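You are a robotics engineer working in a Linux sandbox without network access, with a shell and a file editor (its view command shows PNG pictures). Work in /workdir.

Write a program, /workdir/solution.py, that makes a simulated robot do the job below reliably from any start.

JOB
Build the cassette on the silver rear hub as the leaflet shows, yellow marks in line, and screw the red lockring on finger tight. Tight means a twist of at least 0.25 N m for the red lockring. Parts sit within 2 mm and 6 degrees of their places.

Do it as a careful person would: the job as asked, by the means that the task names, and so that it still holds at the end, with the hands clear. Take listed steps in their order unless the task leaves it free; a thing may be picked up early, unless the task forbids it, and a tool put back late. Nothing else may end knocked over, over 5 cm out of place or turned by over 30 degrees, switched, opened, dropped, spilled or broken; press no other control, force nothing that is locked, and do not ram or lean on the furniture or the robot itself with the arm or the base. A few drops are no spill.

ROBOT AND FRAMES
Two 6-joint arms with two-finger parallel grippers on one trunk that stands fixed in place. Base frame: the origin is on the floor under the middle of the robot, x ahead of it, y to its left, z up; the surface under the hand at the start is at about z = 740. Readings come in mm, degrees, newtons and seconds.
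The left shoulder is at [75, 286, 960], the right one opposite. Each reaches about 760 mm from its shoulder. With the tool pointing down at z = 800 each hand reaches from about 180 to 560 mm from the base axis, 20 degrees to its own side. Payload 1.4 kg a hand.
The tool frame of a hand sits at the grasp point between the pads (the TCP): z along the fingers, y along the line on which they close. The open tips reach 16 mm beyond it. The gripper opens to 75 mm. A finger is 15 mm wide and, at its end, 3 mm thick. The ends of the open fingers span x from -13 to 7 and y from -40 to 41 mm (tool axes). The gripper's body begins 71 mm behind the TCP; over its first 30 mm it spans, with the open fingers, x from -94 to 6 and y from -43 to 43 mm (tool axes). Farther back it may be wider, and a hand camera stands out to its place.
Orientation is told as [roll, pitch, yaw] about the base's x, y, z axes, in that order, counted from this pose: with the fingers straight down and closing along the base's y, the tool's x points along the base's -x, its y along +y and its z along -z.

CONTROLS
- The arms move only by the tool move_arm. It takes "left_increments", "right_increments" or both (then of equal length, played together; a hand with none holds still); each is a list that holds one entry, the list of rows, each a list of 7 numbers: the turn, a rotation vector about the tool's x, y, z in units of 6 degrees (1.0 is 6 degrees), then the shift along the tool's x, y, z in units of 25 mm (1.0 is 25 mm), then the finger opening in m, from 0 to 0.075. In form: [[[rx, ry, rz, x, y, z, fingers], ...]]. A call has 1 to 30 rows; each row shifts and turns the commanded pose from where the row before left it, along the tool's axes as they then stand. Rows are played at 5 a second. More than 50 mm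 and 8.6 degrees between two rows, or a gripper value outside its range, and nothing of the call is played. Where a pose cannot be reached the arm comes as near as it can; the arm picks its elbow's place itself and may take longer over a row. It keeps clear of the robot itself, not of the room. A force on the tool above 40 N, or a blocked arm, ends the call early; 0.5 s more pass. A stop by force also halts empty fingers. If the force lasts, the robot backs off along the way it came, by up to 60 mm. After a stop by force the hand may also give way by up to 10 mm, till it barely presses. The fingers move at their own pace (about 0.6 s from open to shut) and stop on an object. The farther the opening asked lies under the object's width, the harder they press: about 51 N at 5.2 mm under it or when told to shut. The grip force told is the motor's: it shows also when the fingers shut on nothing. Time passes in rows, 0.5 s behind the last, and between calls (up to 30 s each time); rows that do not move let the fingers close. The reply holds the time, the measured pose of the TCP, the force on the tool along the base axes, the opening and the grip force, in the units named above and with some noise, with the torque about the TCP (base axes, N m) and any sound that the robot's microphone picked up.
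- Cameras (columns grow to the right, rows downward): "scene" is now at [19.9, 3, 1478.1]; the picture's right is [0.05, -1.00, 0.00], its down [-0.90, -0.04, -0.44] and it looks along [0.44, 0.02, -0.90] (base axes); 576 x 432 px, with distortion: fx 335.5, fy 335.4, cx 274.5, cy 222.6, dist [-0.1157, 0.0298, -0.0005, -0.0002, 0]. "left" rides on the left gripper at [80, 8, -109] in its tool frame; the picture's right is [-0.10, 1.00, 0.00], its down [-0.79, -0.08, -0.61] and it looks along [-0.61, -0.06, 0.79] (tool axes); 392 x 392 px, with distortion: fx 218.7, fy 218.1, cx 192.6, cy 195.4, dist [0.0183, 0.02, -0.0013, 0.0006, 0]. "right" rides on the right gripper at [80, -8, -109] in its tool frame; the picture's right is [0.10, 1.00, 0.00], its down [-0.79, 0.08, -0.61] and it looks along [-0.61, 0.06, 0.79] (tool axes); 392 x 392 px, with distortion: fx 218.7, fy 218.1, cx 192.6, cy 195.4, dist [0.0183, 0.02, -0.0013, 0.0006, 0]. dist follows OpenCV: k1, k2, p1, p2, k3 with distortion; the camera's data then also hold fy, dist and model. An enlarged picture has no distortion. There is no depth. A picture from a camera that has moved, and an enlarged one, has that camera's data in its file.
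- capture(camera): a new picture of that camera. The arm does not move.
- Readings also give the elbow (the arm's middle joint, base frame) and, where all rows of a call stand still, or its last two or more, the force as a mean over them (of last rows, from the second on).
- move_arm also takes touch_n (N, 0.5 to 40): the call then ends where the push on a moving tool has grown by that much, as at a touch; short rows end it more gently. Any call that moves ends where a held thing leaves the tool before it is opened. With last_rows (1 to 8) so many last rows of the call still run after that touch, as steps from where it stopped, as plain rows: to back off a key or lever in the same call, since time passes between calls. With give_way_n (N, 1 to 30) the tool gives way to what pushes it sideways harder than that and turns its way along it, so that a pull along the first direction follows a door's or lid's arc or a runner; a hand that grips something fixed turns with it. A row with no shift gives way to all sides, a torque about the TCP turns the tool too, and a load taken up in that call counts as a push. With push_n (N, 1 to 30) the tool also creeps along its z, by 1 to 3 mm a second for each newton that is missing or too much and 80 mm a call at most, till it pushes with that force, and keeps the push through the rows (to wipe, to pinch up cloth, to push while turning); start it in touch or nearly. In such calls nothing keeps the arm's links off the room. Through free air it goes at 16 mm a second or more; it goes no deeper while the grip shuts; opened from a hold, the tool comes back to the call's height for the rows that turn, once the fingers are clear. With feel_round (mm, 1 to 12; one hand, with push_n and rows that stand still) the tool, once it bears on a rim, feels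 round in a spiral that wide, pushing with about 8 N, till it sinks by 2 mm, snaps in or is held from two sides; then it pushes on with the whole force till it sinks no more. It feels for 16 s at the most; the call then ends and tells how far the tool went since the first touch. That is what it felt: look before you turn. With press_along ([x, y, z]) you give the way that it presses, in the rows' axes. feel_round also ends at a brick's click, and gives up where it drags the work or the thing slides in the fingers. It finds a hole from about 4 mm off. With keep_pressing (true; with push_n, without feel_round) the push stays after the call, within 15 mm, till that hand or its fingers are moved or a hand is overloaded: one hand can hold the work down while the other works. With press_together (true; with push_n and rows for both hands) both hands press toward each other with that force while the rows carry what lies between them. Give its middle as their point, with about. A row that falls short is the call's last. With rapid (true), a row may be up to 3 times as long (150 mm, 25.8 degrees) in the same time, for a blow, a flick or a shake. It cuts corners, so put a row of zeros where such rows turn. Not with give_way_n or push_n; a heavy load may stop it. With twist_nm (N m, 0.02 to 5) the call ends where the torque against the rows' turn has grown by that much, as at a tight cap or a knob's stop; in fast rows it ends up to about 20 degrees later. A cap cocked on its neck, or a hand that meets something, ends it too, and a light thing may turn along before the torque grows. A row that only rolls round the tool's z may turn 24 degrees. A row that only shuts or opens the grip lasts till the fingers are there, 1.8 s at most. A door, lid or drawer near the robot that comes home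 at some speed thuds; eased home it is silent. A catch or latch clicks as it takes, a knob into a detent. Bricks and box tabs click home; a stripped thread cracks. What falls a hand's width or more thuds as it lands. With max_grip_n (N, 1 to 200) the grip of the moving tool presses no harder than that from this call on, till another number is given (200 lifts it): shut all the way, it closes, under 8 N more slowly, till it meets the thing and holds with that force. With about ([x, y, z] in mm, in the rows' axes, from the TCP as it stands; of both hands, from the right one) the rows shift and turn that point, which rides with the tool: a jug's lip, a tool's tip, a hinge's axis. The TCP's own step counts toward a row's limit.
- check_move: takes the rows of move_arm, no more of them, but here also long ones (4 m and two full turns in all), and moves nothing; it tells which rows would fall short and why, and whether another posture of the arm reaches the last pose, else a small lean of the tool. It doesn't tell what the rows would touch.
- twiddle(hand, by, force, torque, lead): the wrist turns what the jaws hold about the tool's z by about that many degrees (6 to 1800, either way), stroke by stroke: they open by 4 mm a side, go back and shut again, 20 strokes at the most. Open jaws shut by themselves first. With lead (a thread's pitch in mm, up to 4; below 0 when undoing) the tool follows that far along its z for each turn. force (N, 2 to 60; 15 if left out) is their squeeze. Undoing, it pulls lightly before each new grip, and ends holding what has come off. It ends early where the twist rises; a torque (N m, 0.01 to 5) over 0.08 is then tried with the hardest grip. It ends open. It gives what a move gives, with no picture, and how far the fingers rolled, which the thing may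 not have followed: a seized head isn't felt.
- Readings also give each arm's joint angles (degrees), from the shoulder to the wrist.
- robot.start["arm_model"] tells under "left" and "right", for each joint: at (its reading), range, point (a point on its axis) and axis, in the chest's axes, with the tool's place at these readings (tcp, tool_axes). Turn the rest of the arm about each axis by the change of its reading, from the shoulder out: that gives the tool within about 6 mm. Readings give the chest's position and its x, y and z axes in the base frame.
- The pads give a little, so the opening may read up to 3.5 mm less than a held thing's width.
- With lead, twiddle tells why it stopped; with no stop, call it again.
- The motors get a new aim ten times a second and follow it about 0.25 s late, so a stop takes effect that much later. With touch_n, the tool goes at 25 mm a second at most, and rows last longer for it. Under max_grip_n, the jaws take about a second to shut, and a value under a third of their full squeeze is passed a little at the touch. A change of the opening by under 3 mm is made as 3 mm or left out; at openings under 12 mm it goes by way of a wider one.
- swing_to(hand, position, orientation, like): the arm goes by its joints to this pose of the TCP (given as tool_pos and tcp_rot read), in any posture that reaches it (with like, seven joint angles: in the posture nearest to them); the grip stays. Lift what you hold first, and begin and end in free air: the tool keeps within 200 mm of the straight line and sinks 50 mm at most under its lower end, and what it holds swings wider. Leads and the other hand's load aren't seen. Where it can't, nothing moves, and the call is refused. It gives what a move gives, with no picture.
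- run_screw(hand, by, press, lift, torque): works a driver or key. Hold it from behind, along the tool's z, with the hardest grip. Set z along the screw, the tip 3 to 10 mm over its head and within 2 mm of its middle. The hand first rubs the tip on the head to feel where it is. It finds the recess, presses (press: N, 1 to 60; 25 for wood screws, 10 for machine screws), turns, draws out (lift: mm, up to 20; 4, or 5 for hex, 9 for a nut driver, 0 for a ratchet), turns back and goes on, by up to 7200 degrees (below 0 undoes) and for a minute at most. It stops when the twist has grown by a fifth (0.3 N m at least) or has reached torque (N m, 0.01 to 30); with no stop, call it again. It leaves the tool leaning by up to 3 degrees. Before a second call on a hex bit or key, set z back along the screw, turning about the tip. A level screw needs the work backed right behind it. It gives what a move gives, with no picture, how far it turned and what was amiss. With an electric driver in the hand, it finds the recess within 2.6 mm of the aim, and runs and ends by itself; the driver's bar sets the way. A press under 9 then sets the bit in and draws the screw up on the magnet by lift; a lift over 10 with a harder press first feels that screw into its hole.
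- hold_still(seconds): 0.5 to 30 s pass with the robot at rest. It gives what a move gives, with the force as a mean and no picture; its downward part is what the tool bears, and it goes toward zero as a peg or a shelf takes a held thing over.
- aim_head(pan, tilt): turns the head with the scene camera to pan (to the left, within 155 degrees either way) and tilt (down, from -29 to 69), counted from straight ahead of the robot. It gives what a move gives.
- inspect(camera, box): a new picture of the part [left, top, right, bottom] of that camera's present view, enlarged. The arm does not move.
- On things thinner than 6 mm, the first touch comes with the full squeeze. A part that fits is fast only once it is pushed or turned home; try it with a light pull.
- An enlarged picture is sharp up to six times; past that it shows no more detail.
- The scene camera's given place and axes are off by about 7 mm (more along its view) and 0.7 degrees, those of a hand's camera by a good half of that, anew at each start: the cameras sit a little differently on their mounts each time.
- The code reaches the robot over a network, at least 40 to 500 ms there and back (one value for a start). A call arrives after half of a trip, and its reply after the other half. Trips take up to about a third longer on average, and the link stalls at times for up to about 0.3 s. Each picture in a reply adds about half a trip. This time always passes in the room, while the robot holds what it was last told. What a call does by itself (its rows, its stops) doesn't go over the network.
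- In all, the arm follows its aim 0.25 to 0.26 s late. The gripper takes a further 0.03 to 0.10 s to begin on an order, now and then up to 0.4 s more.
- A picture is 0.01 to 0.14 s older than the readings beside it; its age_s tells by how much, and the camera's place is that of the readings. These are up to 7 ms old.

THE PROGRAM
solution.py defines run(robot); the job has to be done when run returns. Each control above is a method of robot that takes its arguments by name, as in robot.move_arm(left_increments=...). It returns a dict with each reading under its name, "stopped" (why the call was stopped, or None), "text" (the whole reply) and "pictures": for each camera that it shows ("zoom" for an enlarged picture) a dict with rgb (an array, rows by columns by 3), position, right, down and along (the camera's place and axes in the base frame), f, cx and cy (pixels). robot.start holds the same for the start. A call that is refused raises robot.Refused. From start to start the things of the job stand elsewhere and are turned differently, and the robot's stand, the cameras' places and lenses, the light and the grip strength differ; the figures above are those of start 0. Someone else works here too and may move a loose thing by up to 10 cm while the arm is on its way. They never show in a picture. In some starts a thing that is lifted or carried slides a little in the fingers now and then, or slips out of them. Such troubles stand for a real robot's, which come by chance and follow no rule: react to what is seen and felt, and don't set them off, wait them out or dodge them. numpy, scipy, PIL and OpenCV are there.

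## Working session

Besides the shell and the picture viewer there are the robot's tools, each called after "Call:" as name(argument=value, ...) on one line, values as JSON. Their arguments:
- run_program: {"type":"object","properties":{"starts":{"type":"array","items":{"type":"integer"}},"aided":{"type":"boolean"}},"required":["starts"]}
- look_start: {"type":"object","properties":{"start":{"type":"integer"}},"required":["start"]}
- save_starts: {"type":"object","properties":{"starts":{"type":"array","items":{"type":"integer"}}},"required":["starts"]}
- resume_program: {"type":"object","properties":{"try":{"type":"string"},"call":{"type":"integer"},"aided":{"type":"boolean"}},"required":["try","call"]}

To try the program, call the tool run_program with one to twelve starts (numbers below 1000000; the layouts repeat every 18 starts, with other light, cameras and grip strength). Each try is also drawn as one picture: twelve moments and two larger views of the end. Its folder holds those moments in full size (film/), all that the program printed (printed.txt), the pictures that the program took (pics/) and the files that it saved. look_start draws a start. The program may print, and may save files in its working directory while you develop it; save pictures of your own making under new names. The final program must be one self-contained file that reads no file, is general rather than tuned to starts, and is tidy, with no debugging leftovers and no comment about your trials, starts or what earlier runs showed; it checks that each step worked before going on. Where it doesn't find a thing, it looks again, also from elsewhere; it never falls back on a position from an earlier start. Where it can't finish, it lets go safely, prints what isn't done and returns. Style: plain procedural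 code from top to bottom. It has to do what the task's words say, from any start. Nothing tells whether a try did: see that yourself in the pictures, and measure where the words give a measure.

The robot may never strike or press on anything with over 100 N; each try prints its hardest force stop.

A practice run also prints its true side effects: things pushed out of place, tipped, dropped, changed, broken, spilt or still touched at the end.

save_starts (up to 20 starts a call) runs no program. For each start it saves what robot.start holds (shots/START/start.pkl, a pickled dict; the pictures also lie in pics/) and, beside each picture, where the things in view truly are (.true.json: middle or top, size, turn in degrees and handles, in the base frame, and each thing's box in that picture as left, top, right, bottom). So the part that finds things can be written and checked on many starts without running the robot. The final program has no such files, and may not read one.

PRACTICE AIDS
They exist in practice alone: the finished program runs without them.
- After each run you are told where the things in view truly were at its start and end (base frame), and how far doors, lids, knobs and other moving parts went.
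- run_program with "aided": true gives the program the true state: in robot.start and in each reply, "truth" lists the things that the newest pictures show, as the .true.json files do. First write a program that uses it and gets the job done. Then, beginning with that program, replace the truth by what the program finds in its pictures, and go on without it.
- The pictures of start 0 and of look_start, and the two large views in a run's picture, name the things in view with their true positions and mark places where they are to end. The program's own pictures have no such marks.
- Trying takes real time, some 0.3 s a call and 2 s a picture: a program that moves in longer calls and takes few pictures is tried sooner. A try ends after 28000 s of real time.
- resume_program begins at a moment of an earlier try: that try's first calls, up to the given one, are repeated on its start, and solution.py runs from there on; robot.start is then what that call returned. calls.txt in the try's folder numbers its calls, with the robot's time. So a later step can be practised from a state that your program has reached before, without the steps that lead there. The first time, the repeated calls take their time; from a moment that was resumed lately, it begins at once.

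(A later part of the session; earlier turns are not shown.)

```bash
cd /workdir; cat dev/src/40_arms* dev/src/50_looking*
```

```text
# ---------------------------------------------------------------- the arms' geometry

JOINT_RANGE = np.array([[-148, 173], [-88, 118], [2, 175], [-88, 88], [2, 178], [-118, 118]], float)
UPPER_ARM, FOREARM, FOREARM_CRANK, WRIST_LINK = 264.0, 252.24, 13.761, 74.0
WRIST_TO_TCP = np.array([166.3, 0.0, -44.0])
WRIST_TO_TOOL = about("y", 90)
FULL_OPENING = 75.0
BODY, ARM = slice(12, None), slice(42, None)
DECK = np.array([[165 - 5000.0, 0.0, 853.0, 5000.0]])
JOINT_FRICTION = np.array([0.35, -0.7, 0.4, 0.5, 0.45, 0.4])


def shoulder_of(side):
    return np.array([60.0, 300.0 * side, 960.0])


def arm_at(side, joints):
    """The tool's pose at these joint angles, and the places of the elbow and the two wrist joints."""
    axes = about("z", -side * joints[0])
    shoulder = shoulder_of(side) + axes @ [20, 0, 0]
    axes = axes @ about("y", joints[1])
    elbow = shoulder + axes @ [0, 0, UPPER_ARM]
    axes = axes @ about("y", joints[2] - 90)
    pitch_joint = elbow + axes @ [245, 0, 60]
    axes = axes @ about("y", joints[3])
    wrist = pitch_joint + axes @ [WRIST_LINK, 0, 0]
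    axes = axes @ about("z", side * (joints[4] - 90)) @ about("x", -side * joints[5])
    return (wrist + axes @ WRIST_TO_TCP, axes @ WRIST_TO_TOOL), (elbow, pitch_joint, wrist)


def pose_at(side, joints):
    return arm_at(side, joints)[0]


def joints_for(side, pose):
    """The joint angles for a pose of the tool; beyond its reach, those of the stretched arm."""
    axes = pose[1] @ WRIST_TO_TOOL.T
    wrist = pose[0] - axes @ WRIST_TO_TCP - shoulder_of(side)
    axes = about("z", -bearing(wrist)) @ axes
    pitch = np.arctan2(-axes[2, 0], axes[0, 0])
    yaw = np.degrees(np.arcsin(np.clip(axes[1, 0], -1, 1)))
    roll = np.degrees(np.arctan2(-axes[1, 2], axes[1, 1]))
    out = norm(wrist[:2]) - 20 - WRIST_LINK * np.cos(pitch)
    rise = wrist[2] + WRIST_LINK * np.sin(pitch)
    bend = np.arccos(np.clip((out ** 2 + rise ** 2 - UPPER_ARM ** 2 - FOREARM ** 2) / (2 * UPPER_ARM * FOREARM), -1, 1))
    lift = np.degrees(np.arctan2(out, rise) - np.arctan2(FOREARM * np.sin(bend), UPPER_ARM + FOREARM * np.cos(bend)))
    elbow = np.degrees(bend) + FOREARM_CRANK
    return np.array([-side * bearing(wrist), lift, elbow, wrap(np.degrees(pitch) - lift - elbow + 90),
                     90 + side * yaw, -side * roll])


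def room_of(joints):
    """How far a posture is from the joints' limits, the stretched arm, a wrist over the shoulder and the robot's deck."""
    lift, forearm, pitch = np.radians(np.cumsum(joints[1:4]) - [0, FOREARM_CRANK, 0])
    out = UPPER_ARM * np.sin(lift) + FOREARM * np.sin(forearm) + WRIST_LINK * np.sin(pitch)
    room = min((joints - JOINT_RANGE[:, 0]).min(), (JOINT_RANGE[:, 1] - joints).min(), (joints[2] - 30) / 1.5, (out - 80) / 3)
    return room if room < 0 else min(room, (gap_to_posts(balls_at(1, joints, 40.0), DECK) - 8) / 1.5)


def leaning(azimuth, lean):
    """Tool axes with the fingers leaning from straight down toward azimuth, closing level."""
    return about("z", azimuth) @ about("y", -lean) @ HAND_DOWN


@cache
def hand_balls(side, opening):
    """Balls (middle and radius, in the tool's frame) that stand for the fingers, the gripper and its camera."""
    balls = [(x, s * (opening / 2 + y), z, y) for s in (1, -1)
             for x, z, y in ((5, 14, 2), (-3, 14, 2), (3, -10, 4), (-22, -10, 4), (-2, -35, 9), (-40, -35, 9))]
    balls += [(x, y, z, 3) for x in (-91, -68, -44, -20, 3) for y in (-40, 0, 40) for z in (-65, -98)]
    balls += [(-44, 0, z, 32) for z in (-120, -160)] + [(86, 9 * side, -118, 22), (35, 0, -115, 22)]
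    return np.array(balls, float)


def balls_at(side, joints, opening):
    (place, axes), (elbow, pitch_joint, wrist) = arm_at(side, joints)
    balls = hand_balls(side, opening)
    links = [elbow + (pitch_joint - elbow) * f for f in (0.25, 0.5, 0.75, 1.0)] + [wrist]
    return np.vstack([np.column_stack([balls[:, :3] @ axes.T + place, balls[:, 3]]),
                      np.column_stack([links, [42, 42, 45, 50, 42]])])


def arm_balls(hand, joints, opening):
    return balls_at(hand.side, joints + hand.offsets, opening) + [*hand.base, 0]


def gap_to_posts(balls, posts):
    """The least gap between balls and upright posts, given as rows of x, y, top and radius."""
    beside = np.linalg.norm(balls[:, None, :2] - posts[:, :2], axis=2) - posts[:, 3]
    above = balls[:, None, 2] - posts[:, 2]
    gap = np.where((beside > 0) & (above > 0), np.hypot(beside, above), np.maximum(beside, above))
    return float((gap - balls[:, 3:]).min())


def gap_between(balls, others):
    return float((np.linalg.norm(balls[:, None, :3] - others[:, :3], axis=2) - balls[:, 3:] - others[:, 3]).min())


def gap_to_sight(balls, eye, target):
    """The least gap between balls and the line of sight from eye to target."""
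    way = unit(target - eye)
    along = ((balls[:, :3] - eye) @ way).clip(0, norm(target - eye))
    return float((np.linalg.norm(balls[:, :3] - eye - along[:, None] * way, axis=1) - balls[:, 3]).min())


# ---------------------------------------------------------------- moving a hand
# True poses are those in the scene camera's frame. A hand keeps the pose it was last told (aim), the pose
# it reads, and how its true pose differs from that just now (shift, twist). From all its sightings it
# learns how far its joints are off their readings (offsets) and its shoulder off its place (base).

SIGHTING_NOISE = np.array([2, 2, 2, 0.6, 0.6, 0.6])
LIKELY_ERRORS = np.array([0.7, 0.8, 1.3, 2.5, 2.5, 2.5, 9, 9, 7])


def new_hand(name):
    return SimpleNamespace(name=name, side=SIDE[name], aim=None, read=None, opening=FULL_OPENING, width=FULL_OPENING,
                           shift=np.zeros(3), twist=np.eye(3), sightings={}, offsets=np.zeros(6), base=np.zeros(3),
                           mount=None, held=None)


def note_readings(bench, reply):
    for hand in bench.hands.values():
        if hand.name + "_tool_pos" in reply:
            axes = Rotation.from_euler("xyz", reply[hand.name + "_tcp_rot"], degrees=True).as_matrix() @ HAND_DOWN
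            hand.read = np.array(reply[hand.name + "_tool_pos"], float), axes
            hand.width = reply[hand.name + "_width"]
            hand.force = np.array(reply.get(hand.name + "_mean force", reply[hand.name + "_wrist_force"]), float)
            hand.torque = np.array(reply[hand.name + "_torque"], float)
    return reply


def true_pose(hand):
    return hand.read[0] + hand.shift, hand.twist @ hand.read[1]


def reading_for(hand, pose):
    return pose[0] - hand.shift, hand.twist.T @ pose[1]


def posture_for(hand, pose):
    """The joint readings at which the hand has this true pose."""
    return joints_for(hand.side, shifted(pose, -hand.base)) - hand.offsets


def pose_of(hand, joints):
    """The hand's true pose at these joint readings."""
    return shifted(pose_at(hand.side, joints + hand.offsets), hand.base)


def set_true_pose(hand, pose):
    hand.shift, hand.twist = pose[0] - hand.read[0], pose[1] @ hand.read[1].T


def learn_true_pose(hand, pose):
    set_true_pose(hand, pose)
    joints = joints_for(hand.side, hand.read)
    slopes = [difference(pose_at(hand.side, joints + step), pose_at(hand.side, joints)) * 100 for step in np.eye(6) / 100]
    equations = np.column_stack([*slopes, np.eye(6, 3), difference(pose, hand.read)]) / SIGHTING_NOISE[:, None]
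    hand.sightings[tuple(joints // 30)] = equations
    rows = np.vstack([*hand.sightings.values(), np.eye(9, 10) / LIKELY_ERRORS[:, None]])
    hand.offsets, hand.base = np.split(np.linalg.lstsq(rows[:, :9], rows[:, 9], rcond=None)[0], [6])


def line(start, end, step=25.0, swing=5.0):
    """Poses along the straight way from start to end, one for each row."""
    count = max(1, int(np.ceil(max(norm(end[0] - start[0]) / step, norm(turn_vector(end[1] @ start[1].T)) / swing))))
    return [between(start, end, share) for share in np.arange(1, count + 1) / count]


def play(bench, hand, aims, opening=None, rest=0, **limits):
    """Lead the hand through these aims, one in each row, with one opening or one for each of them.
    Tells whether the twist limit ended the move; any other early stop is trouble."""
    openings = np.broadcast_to(hand.opening if opening is None else opening, max(len(aims), 1))
    steps = [(aim, width) for start, end, width in zip([hand.aim] + aims, aims, openings)
             for aim in line(start, end, 48, 8.4)]
    steps += [(aims[-1] if aims else hand.aim, openings[-1])] * rest
    for first in range(0, len(steps), 30):
        rows = []
        for aim, hand.opening in steps[first:first + 30]:
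            shift, rotation = relative(hand.aim, aim)
            rows.append([float(v) for v in (*turn_vector(rotation) / 6, *shift / 25, hand.opening / 1000)])
            hand.aim = aim
        reply = note_readings(bench, bench.robot.move_arm(**{hand.name + "_increments": [rows]}, **limits))
        if reply["stopped"] or "out of reach" in reply["text"]:
            hand.aim = hand.read
            if "torque grew" in str(reply["stopped"]):
                return True
            raise Trouble(f"the {hand.name} arm was {reply['stopped'] or 'short of its aim'}")
    return False


def glide(bench, hand, pose):
    """Move the hand straight to a true pose nearby."""
    play(bench, hand, line(hand.aim, reading_for(hand, pose), 10), rest=1)


def trembling(hand, aims, strengths):
    """The same aims with a tremble of the joints on them, about as large as friction lets them trail."""
    return [pose_at(hand.side, joints_for(hand.side, aim) + JOINT_FRICTION * strength * (-1) ** row)
            for row, (aim, strength) in enumerate(zip(aims, np.broadcast_to(strengths, len(aims))))]


def settle(bench, hand, pose, trust=0.5):
    """Move to a true pose and shake the joints' friction out there. The reading then tells where the aim lies."""
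    way = line(hand.aim, reading_for(hand, pose), 8, 3)
    aims = trembling(hand, way + way[-1:] * 13, np.r_[np.full(len(way) - 1, 1.8), np.linspace(1.8, 0.5, 14)])
    play(bench, hand, aims + way[-1:])
    note("settled", difference(hand.read, hand.aim))
    hand.aim = between(hand.aim, hand.read, trust)
# ---------------------------------------------------------------- looking

TABLE_HEIGHT = 740.0
WORK_AREA = (190, 690), (-560, 560)
SURE_SHARE = 0.42
CLEAR_MARK = 0.5


def new_bench(robot):
    bench = SimpleNamespace(robot=robot, hands={name: new_hand(name) for name in SIDE}, lenses={}, hub=None, stack=[],
                            parts=[], posts=[], floor=TABLE_HEIGHT + 12)
    note_readings(bench, robot.start)
    for camera, picture in robot.start["pictures"].items():
        bench.lenses[camera] = make_view(picture, camera_pose(picture))
    for hand in bench.hands.values():
        hand.aim = hand.read
        hand.mount = hand.given_mount = relative(hand.read, bench.lenses[hand.name]["pose"])
    return bench


def eye_of(bench, camera):
    if camera == "scene":
        return bench.lenses["scene"]["pose"]
    return compose(true_pose(bench.hands[camera]), bench.hands[camera].mount)


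def hidden_by_hands(bench, eye):
    left, right = (hidden_by_hand(true_pose(hand), hand.width, eye) for hand in bench.hands.values())
    return lambda points: left(points) | right(points)


def look(bench, camera, centre, radius):
    """An enlarged view of the ball round centre."""
    lens = {**bench.lenses[camera], "pose": eye_of(bench, camera)}
    size = np.array(lens["image"].shape[1::-1], float)
    across = np.vstack([lens["pose"][1].T[:2], -lens["pose"][1].T[:2]])
    pixels = project(lens, centre + radius * across)
    half = size * np.clip((np.ptp(pixels, axis=0) / size).max() / 2, 1 / 12, 0.49)
    middle = np.clip(pixels.mean(0), half, size - half)
    box = [float(v) for v in (*(middle - half), *(middle + half))]
    picture = bench.robot.inspect(camera=camera, box=box)["pictures"]["zoom"]
    if camera != "scene":
        hand = bench.hands[camera]
        hand.read = compose(camera_pose(picture), inverse(hand.given_mount))
    view = make_view(picture, eye_of(bench, camera))
    return {**view, "hidden": hidden_by_hands(bench, view["pose"][0])}


def aim_head(bench, pan, tilt):
    note_readings(bench, bench.robot.aim_head(pan=pan, tilt=tilt))
    picture = bench.robot.capture(camera="scene")["pictures"]["scene"]
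    bench.lenses["scene"] = make_view(picture, camera_pose(picture))


def calibrate_camera(bench, hand):
    """Find from the open fingers how the hand's camera really sits."""
    hand.mount = hand.given_mount
    views = []
    for y in (-38, 38):
        view = look(bench, hand.name, compose(true_pose(hand), (np.array([3.0, y, 4.0]), np.eye(3)))[0], 22)
        views.append({**view, "pose": hand.given_mount, "hidden": None})
    guesses = [(depth * unit(hand.given_mount[0]), np.eye(3)) for depth in range(-12, 13, 2)]
    fits = [locate(views, finger_outline, guess, [5, 5, 5, 0.4, 0.4, 0.4], 10) for guess in guesses]
    tool, share = max(fits, key=lambda fit: fit[1])
    note("cal", share, tool[0], turn_vector(tool[1]))
    if share > 0.5:
        hand.mount = relative(tool, hand.given_mount)


def leeway(span):
    """Slack, span, depth and tilt for locating a thing that may be this far from where a hand is thought to be."""
    return [span] * 3 + [1.2 + span / 6] * 3, span, span / 2, span / 4


def take_bearings(hand, seen, known):
    """A thing of known pose was seen at another through this hand's camera: correct the hand's true pose."""
    learn_true_pose(hand, compose(known, relative(seen, true_pose(hand))))


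def plan_view(bench, height):
    """The work area from straight above at this height, one pixel to the millimetre (rows along x)."""
    xs, ys = (np.arange(*span) for span in WORK_AREA)
    points = np.stack(np.broadcast_arrays(xs[:, None], ys, height), -1).astype(float)
    plan, nearest = np.zeros(points.shape, np.float32), np.full(points.shape[:2], np.inf)
    for x in np.linspace(*WORK_AREA[0], 5)[1::2]:
        for y in np.linspace(*WORK_AREA[1], 9)[1::2]:
            view = look(bench, "scene", np.array([x, y, height]), 135)
            pixels = project(view, points)
            distance = np.hypot(points[..., 0] - x, points[..., 1] - y)
            better = in_picture(view, pixels, 1) & (distance < nearest)
            plan[better], nearest[better] = sample(view["image"], pixels)[better], distance[better]
    return plan


def peaks_of(score, count, apart):
    """The highest places of a score over the plan view, as (x, y)."""
    score, found = score.copy(), []
    for _ in range(count):
        row, column = np.unravel_index(score.argmax(), score.shape)
        found.append(np.array([row + WORK_AREA[0][0], column + WORK_AREA[1][0]], float))
        score[max(row - apart, 0):row + apart, max(column - apart, 0):column + apart] = -np.inf
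    return found


def disc_grid(radius):
    x, y = np.mgrid[-radius:radius + 1, -radius:radius + 1]
    return np.hypot(x, y), np.arctan2(y, x)


def correlate(image, kernel):
    return fftconvolve(image, kernel[::-1, ::-1], "same")


def teeth_score(plan, teeth):
    """How well a circle of that many teeth is centred on each place of the plan view."""
    radius, angle = disc_grid(int(radius_of(teeth)) + 2)
    band = (np.abs(radius - pitch_radius(teeth) + 1) < 2.5) * 1.0
    band /= band.sum()
    channels = np.moveaxis(np.log(plan + 10), 2, 0)
    kernel = band * np.exp(1j * teeth * angle)
    wave = sum(np.abs(correlate(c, kernel - band * kernel.sum())) ** 2 for c in channels)
    spread = sum(correlate(c * c, band) - correlate(c, band) ** 2 for c in channels)
    return wave / (spread + 0.003)


def ring_score(image, inner, outer):
    """How well a bright ring with these radii is centred on each place of the image."""
    image = cv2.GaussianBlur(image, (0, 0), 0.8)
    slope = cv2.Sobel(image, -1, 0, 1) + 1j * cv2.Sobel(image, -1, 1, 0)
    slope /= np.abs(slope) + 0.15
    radius, angle = disc_grid(int(outer) + 3)
    bands = [np.exp(-0.5 * (radius - r) ** 2) for r in (inner, outer)]
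    rising, falling = (correlate(slope, band / band.sum() * np.exp(-1j * angle)).real for band in bands)
    return rising - falling


def redness(image):
    return np.log((image[..., 0] + 10) / (image[..., 1] + 10))


def mark_turn(views, teeth, pose):
    """By how much the sprocket's pose has to be turned to face its yellow mark, and how clear that mark is."""
    spot = polar(np.array([[18.7], [19.7]] if teeth == 11 else [[20.5], [23.0]]), np.array([-3, 0, 3])).reshape(-1, 3)
    turns = np.arange(teeth) * 360 / teeth
    clear = np.zeros(teeth)
    for view in views:
        red, green, blue = np.moveaxis(colours(view, pose, np.array([spot @ about("z", t).T for t in turns])), -1, 0)
        yellow = np.median((green - blue) / (red + green + blue + 30) * (green + 10) ** 0.5, axis=1)
        clear += yellow - np.median(yellow)
    return turns[clear.argmax()], clear.max()


def fit_part(views, kind, guess, slack, span, depth=0.0, tilt=0.0, any_turn=False):
    """Find a part near its guessed pose, a sprocket with the right tooth at its mark."""
    outline, spin = part_outline(kind), 180 / kind * any_turn if kind in SPROCKETS else 0
    pose, share = locate(views, outline, guess, slack, span, depth, tilt, spin)
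    if kind in SPROCKETS:
        angle, clear = mark_turn(views, kind, pose)
        note("mark", wrap(angle), clear)
        if angle and clear > CLEAR_MARK:
            pose, share = refine(views, outline, (pose[0], pose[1] @ about("z", angle)), slack, (2.5, 1.5, 1.5))
    return pose, share


def fit_lying_part(bench, kind, place, span, depth):
    """Fit a part that lies level near place in the scene camera; gives its pose and the share matched."""
    view = look(bench, "scene", place, radius_of(kind) + span + 8)
    pose, share = fit_part([view], kind, (place, np.eye(3)), [20, 20, depth, 1, 1, 30], span, depth, any_turn=True)
    return (pose[0], about("z", heading(pose[1]))), share


def find_parts(bench, kinds):
    """Look over the work area for these parts; gives those that were found."""
    height = TABLE_HEIGHT + 31
    plan = plan_view(bench, height)
    found = []
    for kind in [kind for kind in (*SPROCKETS, "lockring", "spacer") if kind in kinds]:
        if kind in SPROCKETS:
            score = teeth_score(plan, kind)
        elif kind == "spacer":
            score = ring_score(-np.log(plan.mean(2) + 10), 16.8, 21.8)
        else:
            score = ring_score(redness(plan), 11.0, 20.5)
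        sprockets = [part.pose[0][2] for part in found if part.kind in SPROCKETS]
        level, depth = (np.median(sprockets), 5) if len(sprockets) > 2 else (height, 15)
        wanted = kinds.count(kind)
        for spot in peaks_of(score, wanted + 8, 25):
            taken = [part.pose[0] for part in found] + ([bench.hub[0]] if bench.hub else [])
            if wanted and all(norm(place[:2] - spot) > 35 for place in taken):
                eye, place = eye_of(bench, "scene")[0], np.r_[spot, height]
                place = eye + (place - eye) * (level - eye[2]) / (height - eye[2])
                pose, share = fit_lying_part(bench, kind, place, 6, depth)
                if share > SURE_SHARE:
                    found.append(SimpleNamespace(kind=kind, pose=pose))
                    note("found", kind, pose[0], heading(pose[1]), share)
                    wanted -= 1
    return found, plan


def find_hub(bench, plan):
    """The hub's pose, sought over the reddest broad patches of the plan view (its stand), or None."""
    outline = hub_outline(bench.stack)
    red = (redness(plan) > np.log((plan[..., 1] + 10) / (plan[..., 2] + 10)) + 0.25).astype(np.float32)
    for spot in peaks_of(cv2.blur(red, (121, 121)), 3, 80):
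        place = np.r_[spot + [10, 0], TABLE_HEIGHT + 140]
        view = look(bench, "scene", place - 20 * UP, 75)
        pose, share = locate([view], outline, (place, about("z", 180)), [40, 40, 20, 1, 1, 20], 35, 15, 0, 30)
        if share > 0.55:
            return pose
    return None
```

```bash
cd /workdir; cat dev/src/60_travel* dev/src/70_grasps* dev/src/80_picking*
```

```text
# ---------------------------------------------------------------- ways through free air

SAFE_GAP = 18.0
LEAFLET_STEPS = ((105, 50), (135, 120), (170, 260))


def obstacles(bench, except_for=None):
    """Upright posts (x, y, top, radius) for the board, the parts and their pedestals, the hub and the leaflet."""
    posts = [(0, 0, bench.floor, 5000), *DECK, *bench.posts]
    posts += [(*part.pose[0][:2], part.pose[0][2] + 2, radius_of(part.kind)) for part in bench.parts
              if part is not except_for]
    if bench.hub is None:
        return np.array(posts + [(0, 0, TABLE_HEIGHT + 170, 5000)], float)
    x, y, top = bench.hub[0]
    posts += [(x, y, top + AXLE_HEIGHT, 18), (x, y, top - FREEHUB_LENGTH, 45), (x, y, bench.floor + 15, 85)]
    posts += [(x, y, top + level, radius_of(kind)) for kind, level in stack_levels(bench.stack)]
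    posts += [(x + behind + 5000, y, bench.floor + height, 5000) for behind, height in LEAFLET_STEPS]
    return np.array(posts, float)


def balls_of(hand, joints):
    """Balls for the arm and for what it holds."""
    balls = arm_balls(hand, joints, hand.opening)
    if hand.held is None:
        return balls
    place, axes = compose(pose_of(hand, joints), hand.held.grip)
    rim = np.vstack([polar(radius_of(hand.held.kind) * f, np.arange(0, 360, 30), -3) for f in (0.4, 0.7, 1.0)])
    return np.vstack([balls, np.column_stack([rim @ axes.T + place, np.full(len(rim), 4.0)])])


def straight_way(side, postures):
    """Postures that lead the tool in straight lines through these ones."""
    poses = [pose_at(side, joints) for joints in postures]
    between_them = [pose for a, b in zip(poses, poses[1:]) for pose in line(a, b, 20, 6)]
    return np.array(postures[:1] + [joints_for(side, pose) for pose in between_them])


def paced(side, postures):
    """One posture for each row along the way through these ones, eased at both ends."""
    fine = np.vstack([postures[0]] + [np.linspace(a, b, 2 + int(np.abs(b - a).max() / 10))[1:]
                                      for a, b in zip(postures, postures[1:])])
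    places = np.array([pose_at(side, joints)[0] for joints in fine])
    steps = np.maximum(np.abs(np.diff(fine, axis=0)).max(1) / 5, np.linalg.norm(np.diff(places, axis=0), axis=1) / 25)
    length = np.r_[0, np.cumsum(steps)]
    shares = np.linspace(0, 1, 3 + int(length[-1]))[1:]
    marks = length[-1] * (shares - 0.06 * np.sin(2 * np.pi * shares))
    return np.column_stack([np.interp(marks, length, angles) for angles in fine.T])


def ways_between(side, start, end):
    """Ways to go from one posture to another: the plain ones, shortest first, then more and more roundabout ones."""
    def raised(joints, lift):
        return joints_for(side, shifted(pose_at(side, joints), max(lift, 0) * UP))

    low, high = (pose_at(side, joints)[0][2] for joints in (start, end))
    stops = [[]] + [[raised((start + end) / 2, lift)] for lift in (40, 80, 130)]
    for height in TABLE_HEIGHT + np.array([130, 175, 220]):
        up, down = raised(start, height - low), raised(end, height - high)
        stops += [[up], [down], [up, down]]
    plain = [[start] + way + [end] for way in stops]
    yield from sorted([paced(side, straight_way(side, way)) for way in plain] + [paced(side, way) for way in plain], key=len)
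    random = np.random.default_rng(0)
    for spread in np.linspace(15, 70, 10):
        ways = [[start, raised(start, random.uniform(0, 120)), (start + end) / 2 + random.uniform(-spread, spread, 6),
                 raised(end, random.uniform(0, 60)), end] for _ in range(30)]
        yield from sorted((paced(side, way) for way in ways), key=len)


def free_way(bench, hand, start, end):
    """Postures, one for each row, that keep the arm clear of the things and of the other arm."""
    other = bench.hands[OTHER[hand.name]]
    posts, other_arm = obstacles(bench), balls_of(other, joints_for(other.side, other.read))

    def gap(joints):
        balls = balls_of(hand, joints)
        return min(gap_to_posts(balls, posts), gap_between(balls, other_arm) - 10)

    near_start, near_end = gap(start) - 3, gap(end) - 3
    least_room = min(2.0, room_of(start) - 0.5, room_of(end) - 0.5)
    for way in ways_between(hand.side, start, end):
        rows = np.arange(len(way))
        needed = np.minimum(SAFE_GAP, np.minimum(near_start + 1.5 * rows, near_end + 1.5 * rows[::-1]))
        if all(room_of(joints) > least_room and gap(joints) > least for joints, least in zip(way, needed)):
            return way
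    raise Trouble(f"there is no free way for the {hand.name} arm")


def travel(bench, hand, pose, opening=None):
    """Take the hand to a true pose through free air."""
    hand.opening = hand.opening if opening is None else opening
    way = free_way(bench, hand, joints_for(hand.side, hand.aim), posture_for(hand, pose))
    try:
        play(bench, hand, [pose_at(hand.side, joints) for joints in way], rest=1)
    finally:
        set_true_pose(hand, pose_of(hand, joints_for(hand.side, hand.read)))


def park(bench, hand):
    pose = np.array([270.0, 520.0 * hand.side, 990.0]), leaning(35 * hand.side, 10)
    if norm(true_pose(hand)[0] - pose[0]) > 40:
        travel(bench, hand, pose, hand.opening if hand.held else FULL_OPENING)
        settle(bench, hand, pose, trust=0.9)
# ---------------------------------------------------------------- choosing a grasp
# Parts that fit between the fingers are taken by the rim. The wider sprockets are pinched by
# their faces where they overhang the pedestal: the hand comes in pitched, to clear the board.

TIP_DEPTH = {"spacer": 2.5, "lockring": -1.2, 11: 2.5, 13: 3.0}
PINCH_OPENING = 22.0


def is_pinched(kind):
    return 2 * radius_of(kind) > FULL_OPENING


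def rim_grasp(kind, azimuth, lean):
    """The tool's pose in the part's frame, with the fingertips at the rim's lower edge."""
    height = TIP_DEPTH.get(kind, 3.5) + rim_height_of(kind) / 2
    sin, cos = np.sin(np.radians(lean)), np.cos(np.radians(lean))
    inward = min(max(height, 3.0) / max(2 * sin * cos, 0.01), 5.5)
    contact = np.array([7 - inward * cos, 0, 16 - height / cos + inward * sin])
    axes = leaning(azimuth, lean)
    return -rim_height_of(kind) / 2 * UP - axes @ contact, axes


def pinch_depth(kind):
    return min(18.0, radius_of(kind) - 26)


def pinch_grasp(kind, azimuth, roll, skew, pitch):
    """The tool's pose in the part's frame, pitched about the middle of the pinch."""
    axes = leaning(azimuth, 90 - pitch) @ about("z", roll)
    middle = polar(pinch_depth(kind) / 2 - radius_of(kind), azimuth + skew, -0.9)
    return middle - axes @ [0, 0, 16 - pinch_depth(kind) / 2], axes


def opening_for(kind, take):
    """How wide the fingers come to the part: the upper one of a pitched hand has to clear its top face."""
    if not is_pinched(kind):
        return min(FULL_OPENING, 2 * radius_of(kind) + 16)
    return max(PINCH_OPENING, (4.8 - pinch_depth(kind) * take[1][2, 2]) / norm(take[1][:2, 2]))


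def grasps_of(kind):
    """Ways to take and to hold the part: the tool's poses in its frame, how it is tipped on the hub
    to give the wrist room, and the way out in the hub's frame once it is let go."""
    if not is_pinched(kind):
        for azimuth, lean in product(range(0, 360, 10), range(0, 46, 5)):
            hold = rim_grasp(kind, azimuth, lean)
            yield SimpleNamespace(hold=hold, takes=[(hold, 0.3 * lean)], tip=np.eye(3), way_out=45 * UP)
        return
    for azimuth, roll, skew, tip in product(range(0, 360, 5), (90, -90), (0, -25, 25, -45, 45), (0, 2, 4)):
        takes = ((pinch_grasp(kind, azimuth, roll, skew, pitch), 0.4 * (pitch - 22) + 0.1 * abs(skew) + tip)
                 for pitch in range(22, 53, 6))
        yield SimpleNamespace(hold=pinch_grasp(kind, azimuth, roll, skew, 0), takes=takes,
                              tip=turn(polar(tip, azimuth + 90)), way_out=polar(-34, azimuth + skew / 2))


def backward_of(pose):
    """The level direction in which a leaning or pitched hand draws back."""
    along = pose[1][:, 2] - (pose[1][:, 0] if abs(pose[1][2, 1]) < 0.3 else 0)
    return -unit(along * [1, 1, 0])


def ready_pose(kind, pose):
    """Where the hand waits to look at the part before it goes to the pose for taking it."""
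    return shifted(pose, 22 * UP + 32 * backward_of(pose) if is_pinched(kind) else 35 * UP)


def release_height(bench, kind):
    """How low the part's underside is brought on the hub: the fingers have to stay clear of the stack."""
    if is_pinched(kind):
        return stack_top(bench.stack) + 7
    return stack_top(bench.stack) + (3.5 if kind == "spacer" else 1.0)


def postures_for(hand, poses):
    """The joint angles for all these poses and the least room that they leave, or None."""
    postures, least = [], np.inf
    for pose in poses:
        postures.append(posture_for(hand, pose))
        least = min(least, room_of(postures[-1]))
        if least < 3:
            return None
    return postures, least


def share_in_sight(hand, kind, joints, place, eye):
    """How much of a part that is held at place is not hidden from the eye by the arm that holds it."""
    width = 2.0 if is_pinched(kind) else 2 * radius_of(kind)
    rim = place + polar(radius_of(kind) - 2, np.arange(0, 360, 20))
    by_arm = gap_to_sight(arm_balls(hand, joints, FULL_OPENING)[ARM], eye, place)
    return (1 - hidden_by_hand(pose_of(hand, joints), width, eye)(rim).mean()) * np.clip(0.5 + by_arm / 30, 0, 1)


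def best_grasp(bench, hand, part):
    """This hand's grasp that leaves the most room at the part and at the hub, or None."""
    posts, eye = obstacles(bench, part), eye_of(bench, "scene")[0]
    opening = PINCH_OPENING if is_pinched(part.kind) else FULL_OPENING
    best = None
    for grasp in grasps_of(part.kind):
        at_hub = compose((bench.hub[0], bench.hub[1] @ grasp.tip), grasp.hold)
        lowest = shifted(at_hub, release_height(bench, part.kind) * UP)
        placing = postures_for(hand, [at_hub, shifted(at_hub, 35 * UP), lowest, shifted(lowest, bench.hub[1] @ grasp.way_out)])
        for take, cost in grasp.takes if placing else []:
            at_part = compose(part.pose, take)
            taking = postures_for(hand, [at_part, ready_pose(part.kind, at_part), shifted(at_part, 60 * UP)])
            if not taking:
                continue
            postures = placing[0] + taking[0]
            gap = min(gap_to_posts(arm_balls(hand, joints, opening)[BODY], posts) for joints in postures[2:6])
            sight = share_in_sight(hand, part.kind, postures[0], bench.hub[0], eye)
            room = min(placing[1], taking[1])
            score = 6 * min(room, 16) ** 0.5 + 2 * min(gap, 6) + 10 * sight - cost
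            if gap > 1 and (best is None or score > best.score):
                best = SimpleNamespace(hand=hand, take=take, hold=grasp.hold, tip=grasp.tip, way_out=grasp.way_out,
                                       postures=postures, score=score)
                best.info = np.array([room, gap, sight])  # note
    return best


def plan_grasp(bench, part):
    """A grasp for the hand on the part's side of the hub, or else for the other one."""
    for hand in sorted(bench.hands.values(), key=lambda hand: hand.side * (bench.hub[0][1] - part.pose[0][1])):
        grasp = best_grasp(bench, hand, part)
        if grasp:
            return grasp
    raise Trouble(f"neither hand can bring the {name_of(part.kind)} to the hub")


def watch_poses(hand, target):
    """Poses from which the hand's camera sees the target from the side, clear of its own fingers."""
    for azimuth, elevation, distance, roll in product(range(50, 131, 20), (30, 42, 54), (230, 290, 360), range(0, 360, 30)):
        back = polar(np.cos(np.radians(elevation)), azimuth * hand.side, np.sin(np.radians(elevation)))
        right = unit(np.cross(UP, back))
        axes = np.column_stack([right, np.cross(-back, right), -back]) @ about("z", roll) @ about("x", -18)
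        yield compose((target + distance * back, axes), inverse(hand.mount)), 0.12 * abs(azimuth - 85) + 0.03 * distance


def go_and_watch(bench, hand, postures):
    """Take this hand to where it sees the hub while the other one goes through these postures."""
    posts, eye, hub = obstacles(bench), eye_of(bench, "scene")[0], bench.hub[0]
    workers = [arm_balls(bench.hands[OTHER[hand.name]], joints, FULL_OPENING) for joints in postures]
    choices = []
    for pose, cost in watch_poses(hand, hub):
        joints = posture_for(hand, pose)
        room = room_of(joints)
        if room > 8:
            balls = arm_balls(hand, joints, FULL_OPENING)
            gap = min(gap_to_posts(balls, posts), gap_between(balls, np.vstack(workers)) - 20)
            sight = min(gap_to_sight(workers[0][BODY], compose(pose, hand.mount)[0], hub),
                        gap_to_sight(balls, eye, hub) - 30)
            there = norm(difference(pose, true_pose(hand))) < 30
            score = 0.5 * min(room, 16) + 0.3 * min(gap, 50) + 0.4 * min(sight, 40) - cost + 3 * there
            if gap > 25:
                choices.append((score, pose, there))
    if not choices:
        raise Trouble(f"the {hand.name} hand finds no place to watch the hub from")
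    _, pose, there = max(choices, key=lambda choice: choice[0])
    if not there:
        travel(bench, hand, pose, FULL_OPENING)
# ---------------------------------------------------------------- picking a part up


def sight_part(bench, hand, part, span):
    """Look at a lying part with the hand's camera and correct the hand's true pose by it."""
    view = look(bench, hand.name, part.pose[0], radius_of(part.kind) + span + 4)
    seen, share = fit_part([view], part.kind, part.pose, *leeway(span), any_turn=span > 10)
    note("sight", view, [(part_outline(part.kind), seen)], share, difference(seen, part.pose))
    if share < SURE_SHARE:
        raise Trouble(f"the {name_of(part.kind)} is not where it was")
    take_bearings(hand, seen, part.pose)


def close_in(bench, hand, part, target, tolerance):
    """Settle at a pose beside the part, and correct it till the hand's camera agrees."""
    for _ in range(5):
        settle(bench, hand, target)
        sight_part(bench, hand, part, 4)
        note("close_in", difference(target, true_pose(hand)))
        if (np.abs(target[0] - true_pose(hand)[0]) < tolerance).all():
            return


def take_by_rim(bench, hand, part, target):
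    snug = hand.opening - 2 * radius_of(part.kind) < 8
    beside = shifted(target, 18 * backward_of(target) * snug)
    close_in(bench, hand, part, shifted(beside, 12 * UP), 3.0)
    if snug:
        close_in(bench, hand, part, beside, 1.0)
    close_in(bench, hand, part, target, [1.5, 1.5, 0.6])
    grip = relative(true_pose(hand), part.pose)
    play(bench, hand, [], 0.0, rest=5, max_grip_n=200)
    return grip[0] * [1, 0, 1], grip[1]


def take_by_faces(bench, hand, part, target, hold):
    back = backward_of(target)
    close_in(bench, hand, part, shifted(target, (pinch_depth(part.kind) + 6) * back + 3 * UP), 2.0)
    close_in(bench, hand, part, shifted(target, 1.0 * UP), 1.5)
    pitch = np.degrees(np.arcsin(-target[1][2, 2]))
    hinge, middle = part.pose[0] - 20 * back - 2 * UP, target[0] + target[1][:, 2] * (16 - pinch_depth(part.kind) / 2)
    shares = np.linspace(0, 1, 9)[1:]
    lifts = [turn(np.cross(back, UP) * pitch * share) @ (middle - hinge) + hinge - middle for share in shares]
    play(bench, hand, [reading_for(hand, shifted(target, lift + 2 * UP)) for lift in lifts], hand.opening + (10 - hand.opening) * shares)
    play(bench, hand, [], 0.0, rest=4, max_grip_n=200)
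    return inverse(hold)


def is_gripping(hand, kind):
    """Whether the shut fingers stand as far apart as this part holds them."""
    return 0.15 < hand.width < 3 if is_pinched(kind) else abs(hand.width + 2.3 - 2 * radius_of(kind)) < 3


def pick(bench, part, grasp):
    """Take the part off its pedestal and lift it."""
    hand, target = grasp.hand, compose(part.pose, grasp.take)
    opening = opening_for(part.kind, grasp.take)
    travel(bench, hand, shifted(ready_pose(part.kind, target), 15 * UP), opening)
    sight_part(bench, hand, part, 22)
    settle(bench, hand, ready_pose(part.kind, target), trust=0.8)
    sight_part(bench, hand, part, 6)
    if is_pinched(part.kind):
        grip = take_by_faces(bench, hand, part, target, grasp.hold)
    else:
        grip = take_by_rim(bench, hand, part, target)
    note("gripped", hand.width)
    if not is_gripping(hand, part.kind):
        play(bench, hand, [], opening, rest=3)
        glide(bench, hand, ready_pose(part.kind, target))
        raise Trouble(f"the fingers missed the {name_of(part.kind)}")
    hand.held = SimpleNamespace(kind=part.kind, grip=grip, home=part.pose, grasp=grasp)
    bench.parts = [other for other in bench.parts if other is not part]
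    bench.posts.append((*part.pose[0][:2], bench.floor + 25, 21.5))
    play(bench, hand, [shifted(hand.aim, lift * UP) for lift in (3, 7, 12, 20, 30, 40)], rest=1)
    note("picked", hand.width, hand.force)
    if not is_gripping(hand, part.kind):
        raise Trouble(f"the {name_of(part.kind)} slipped out of the fingers")
```

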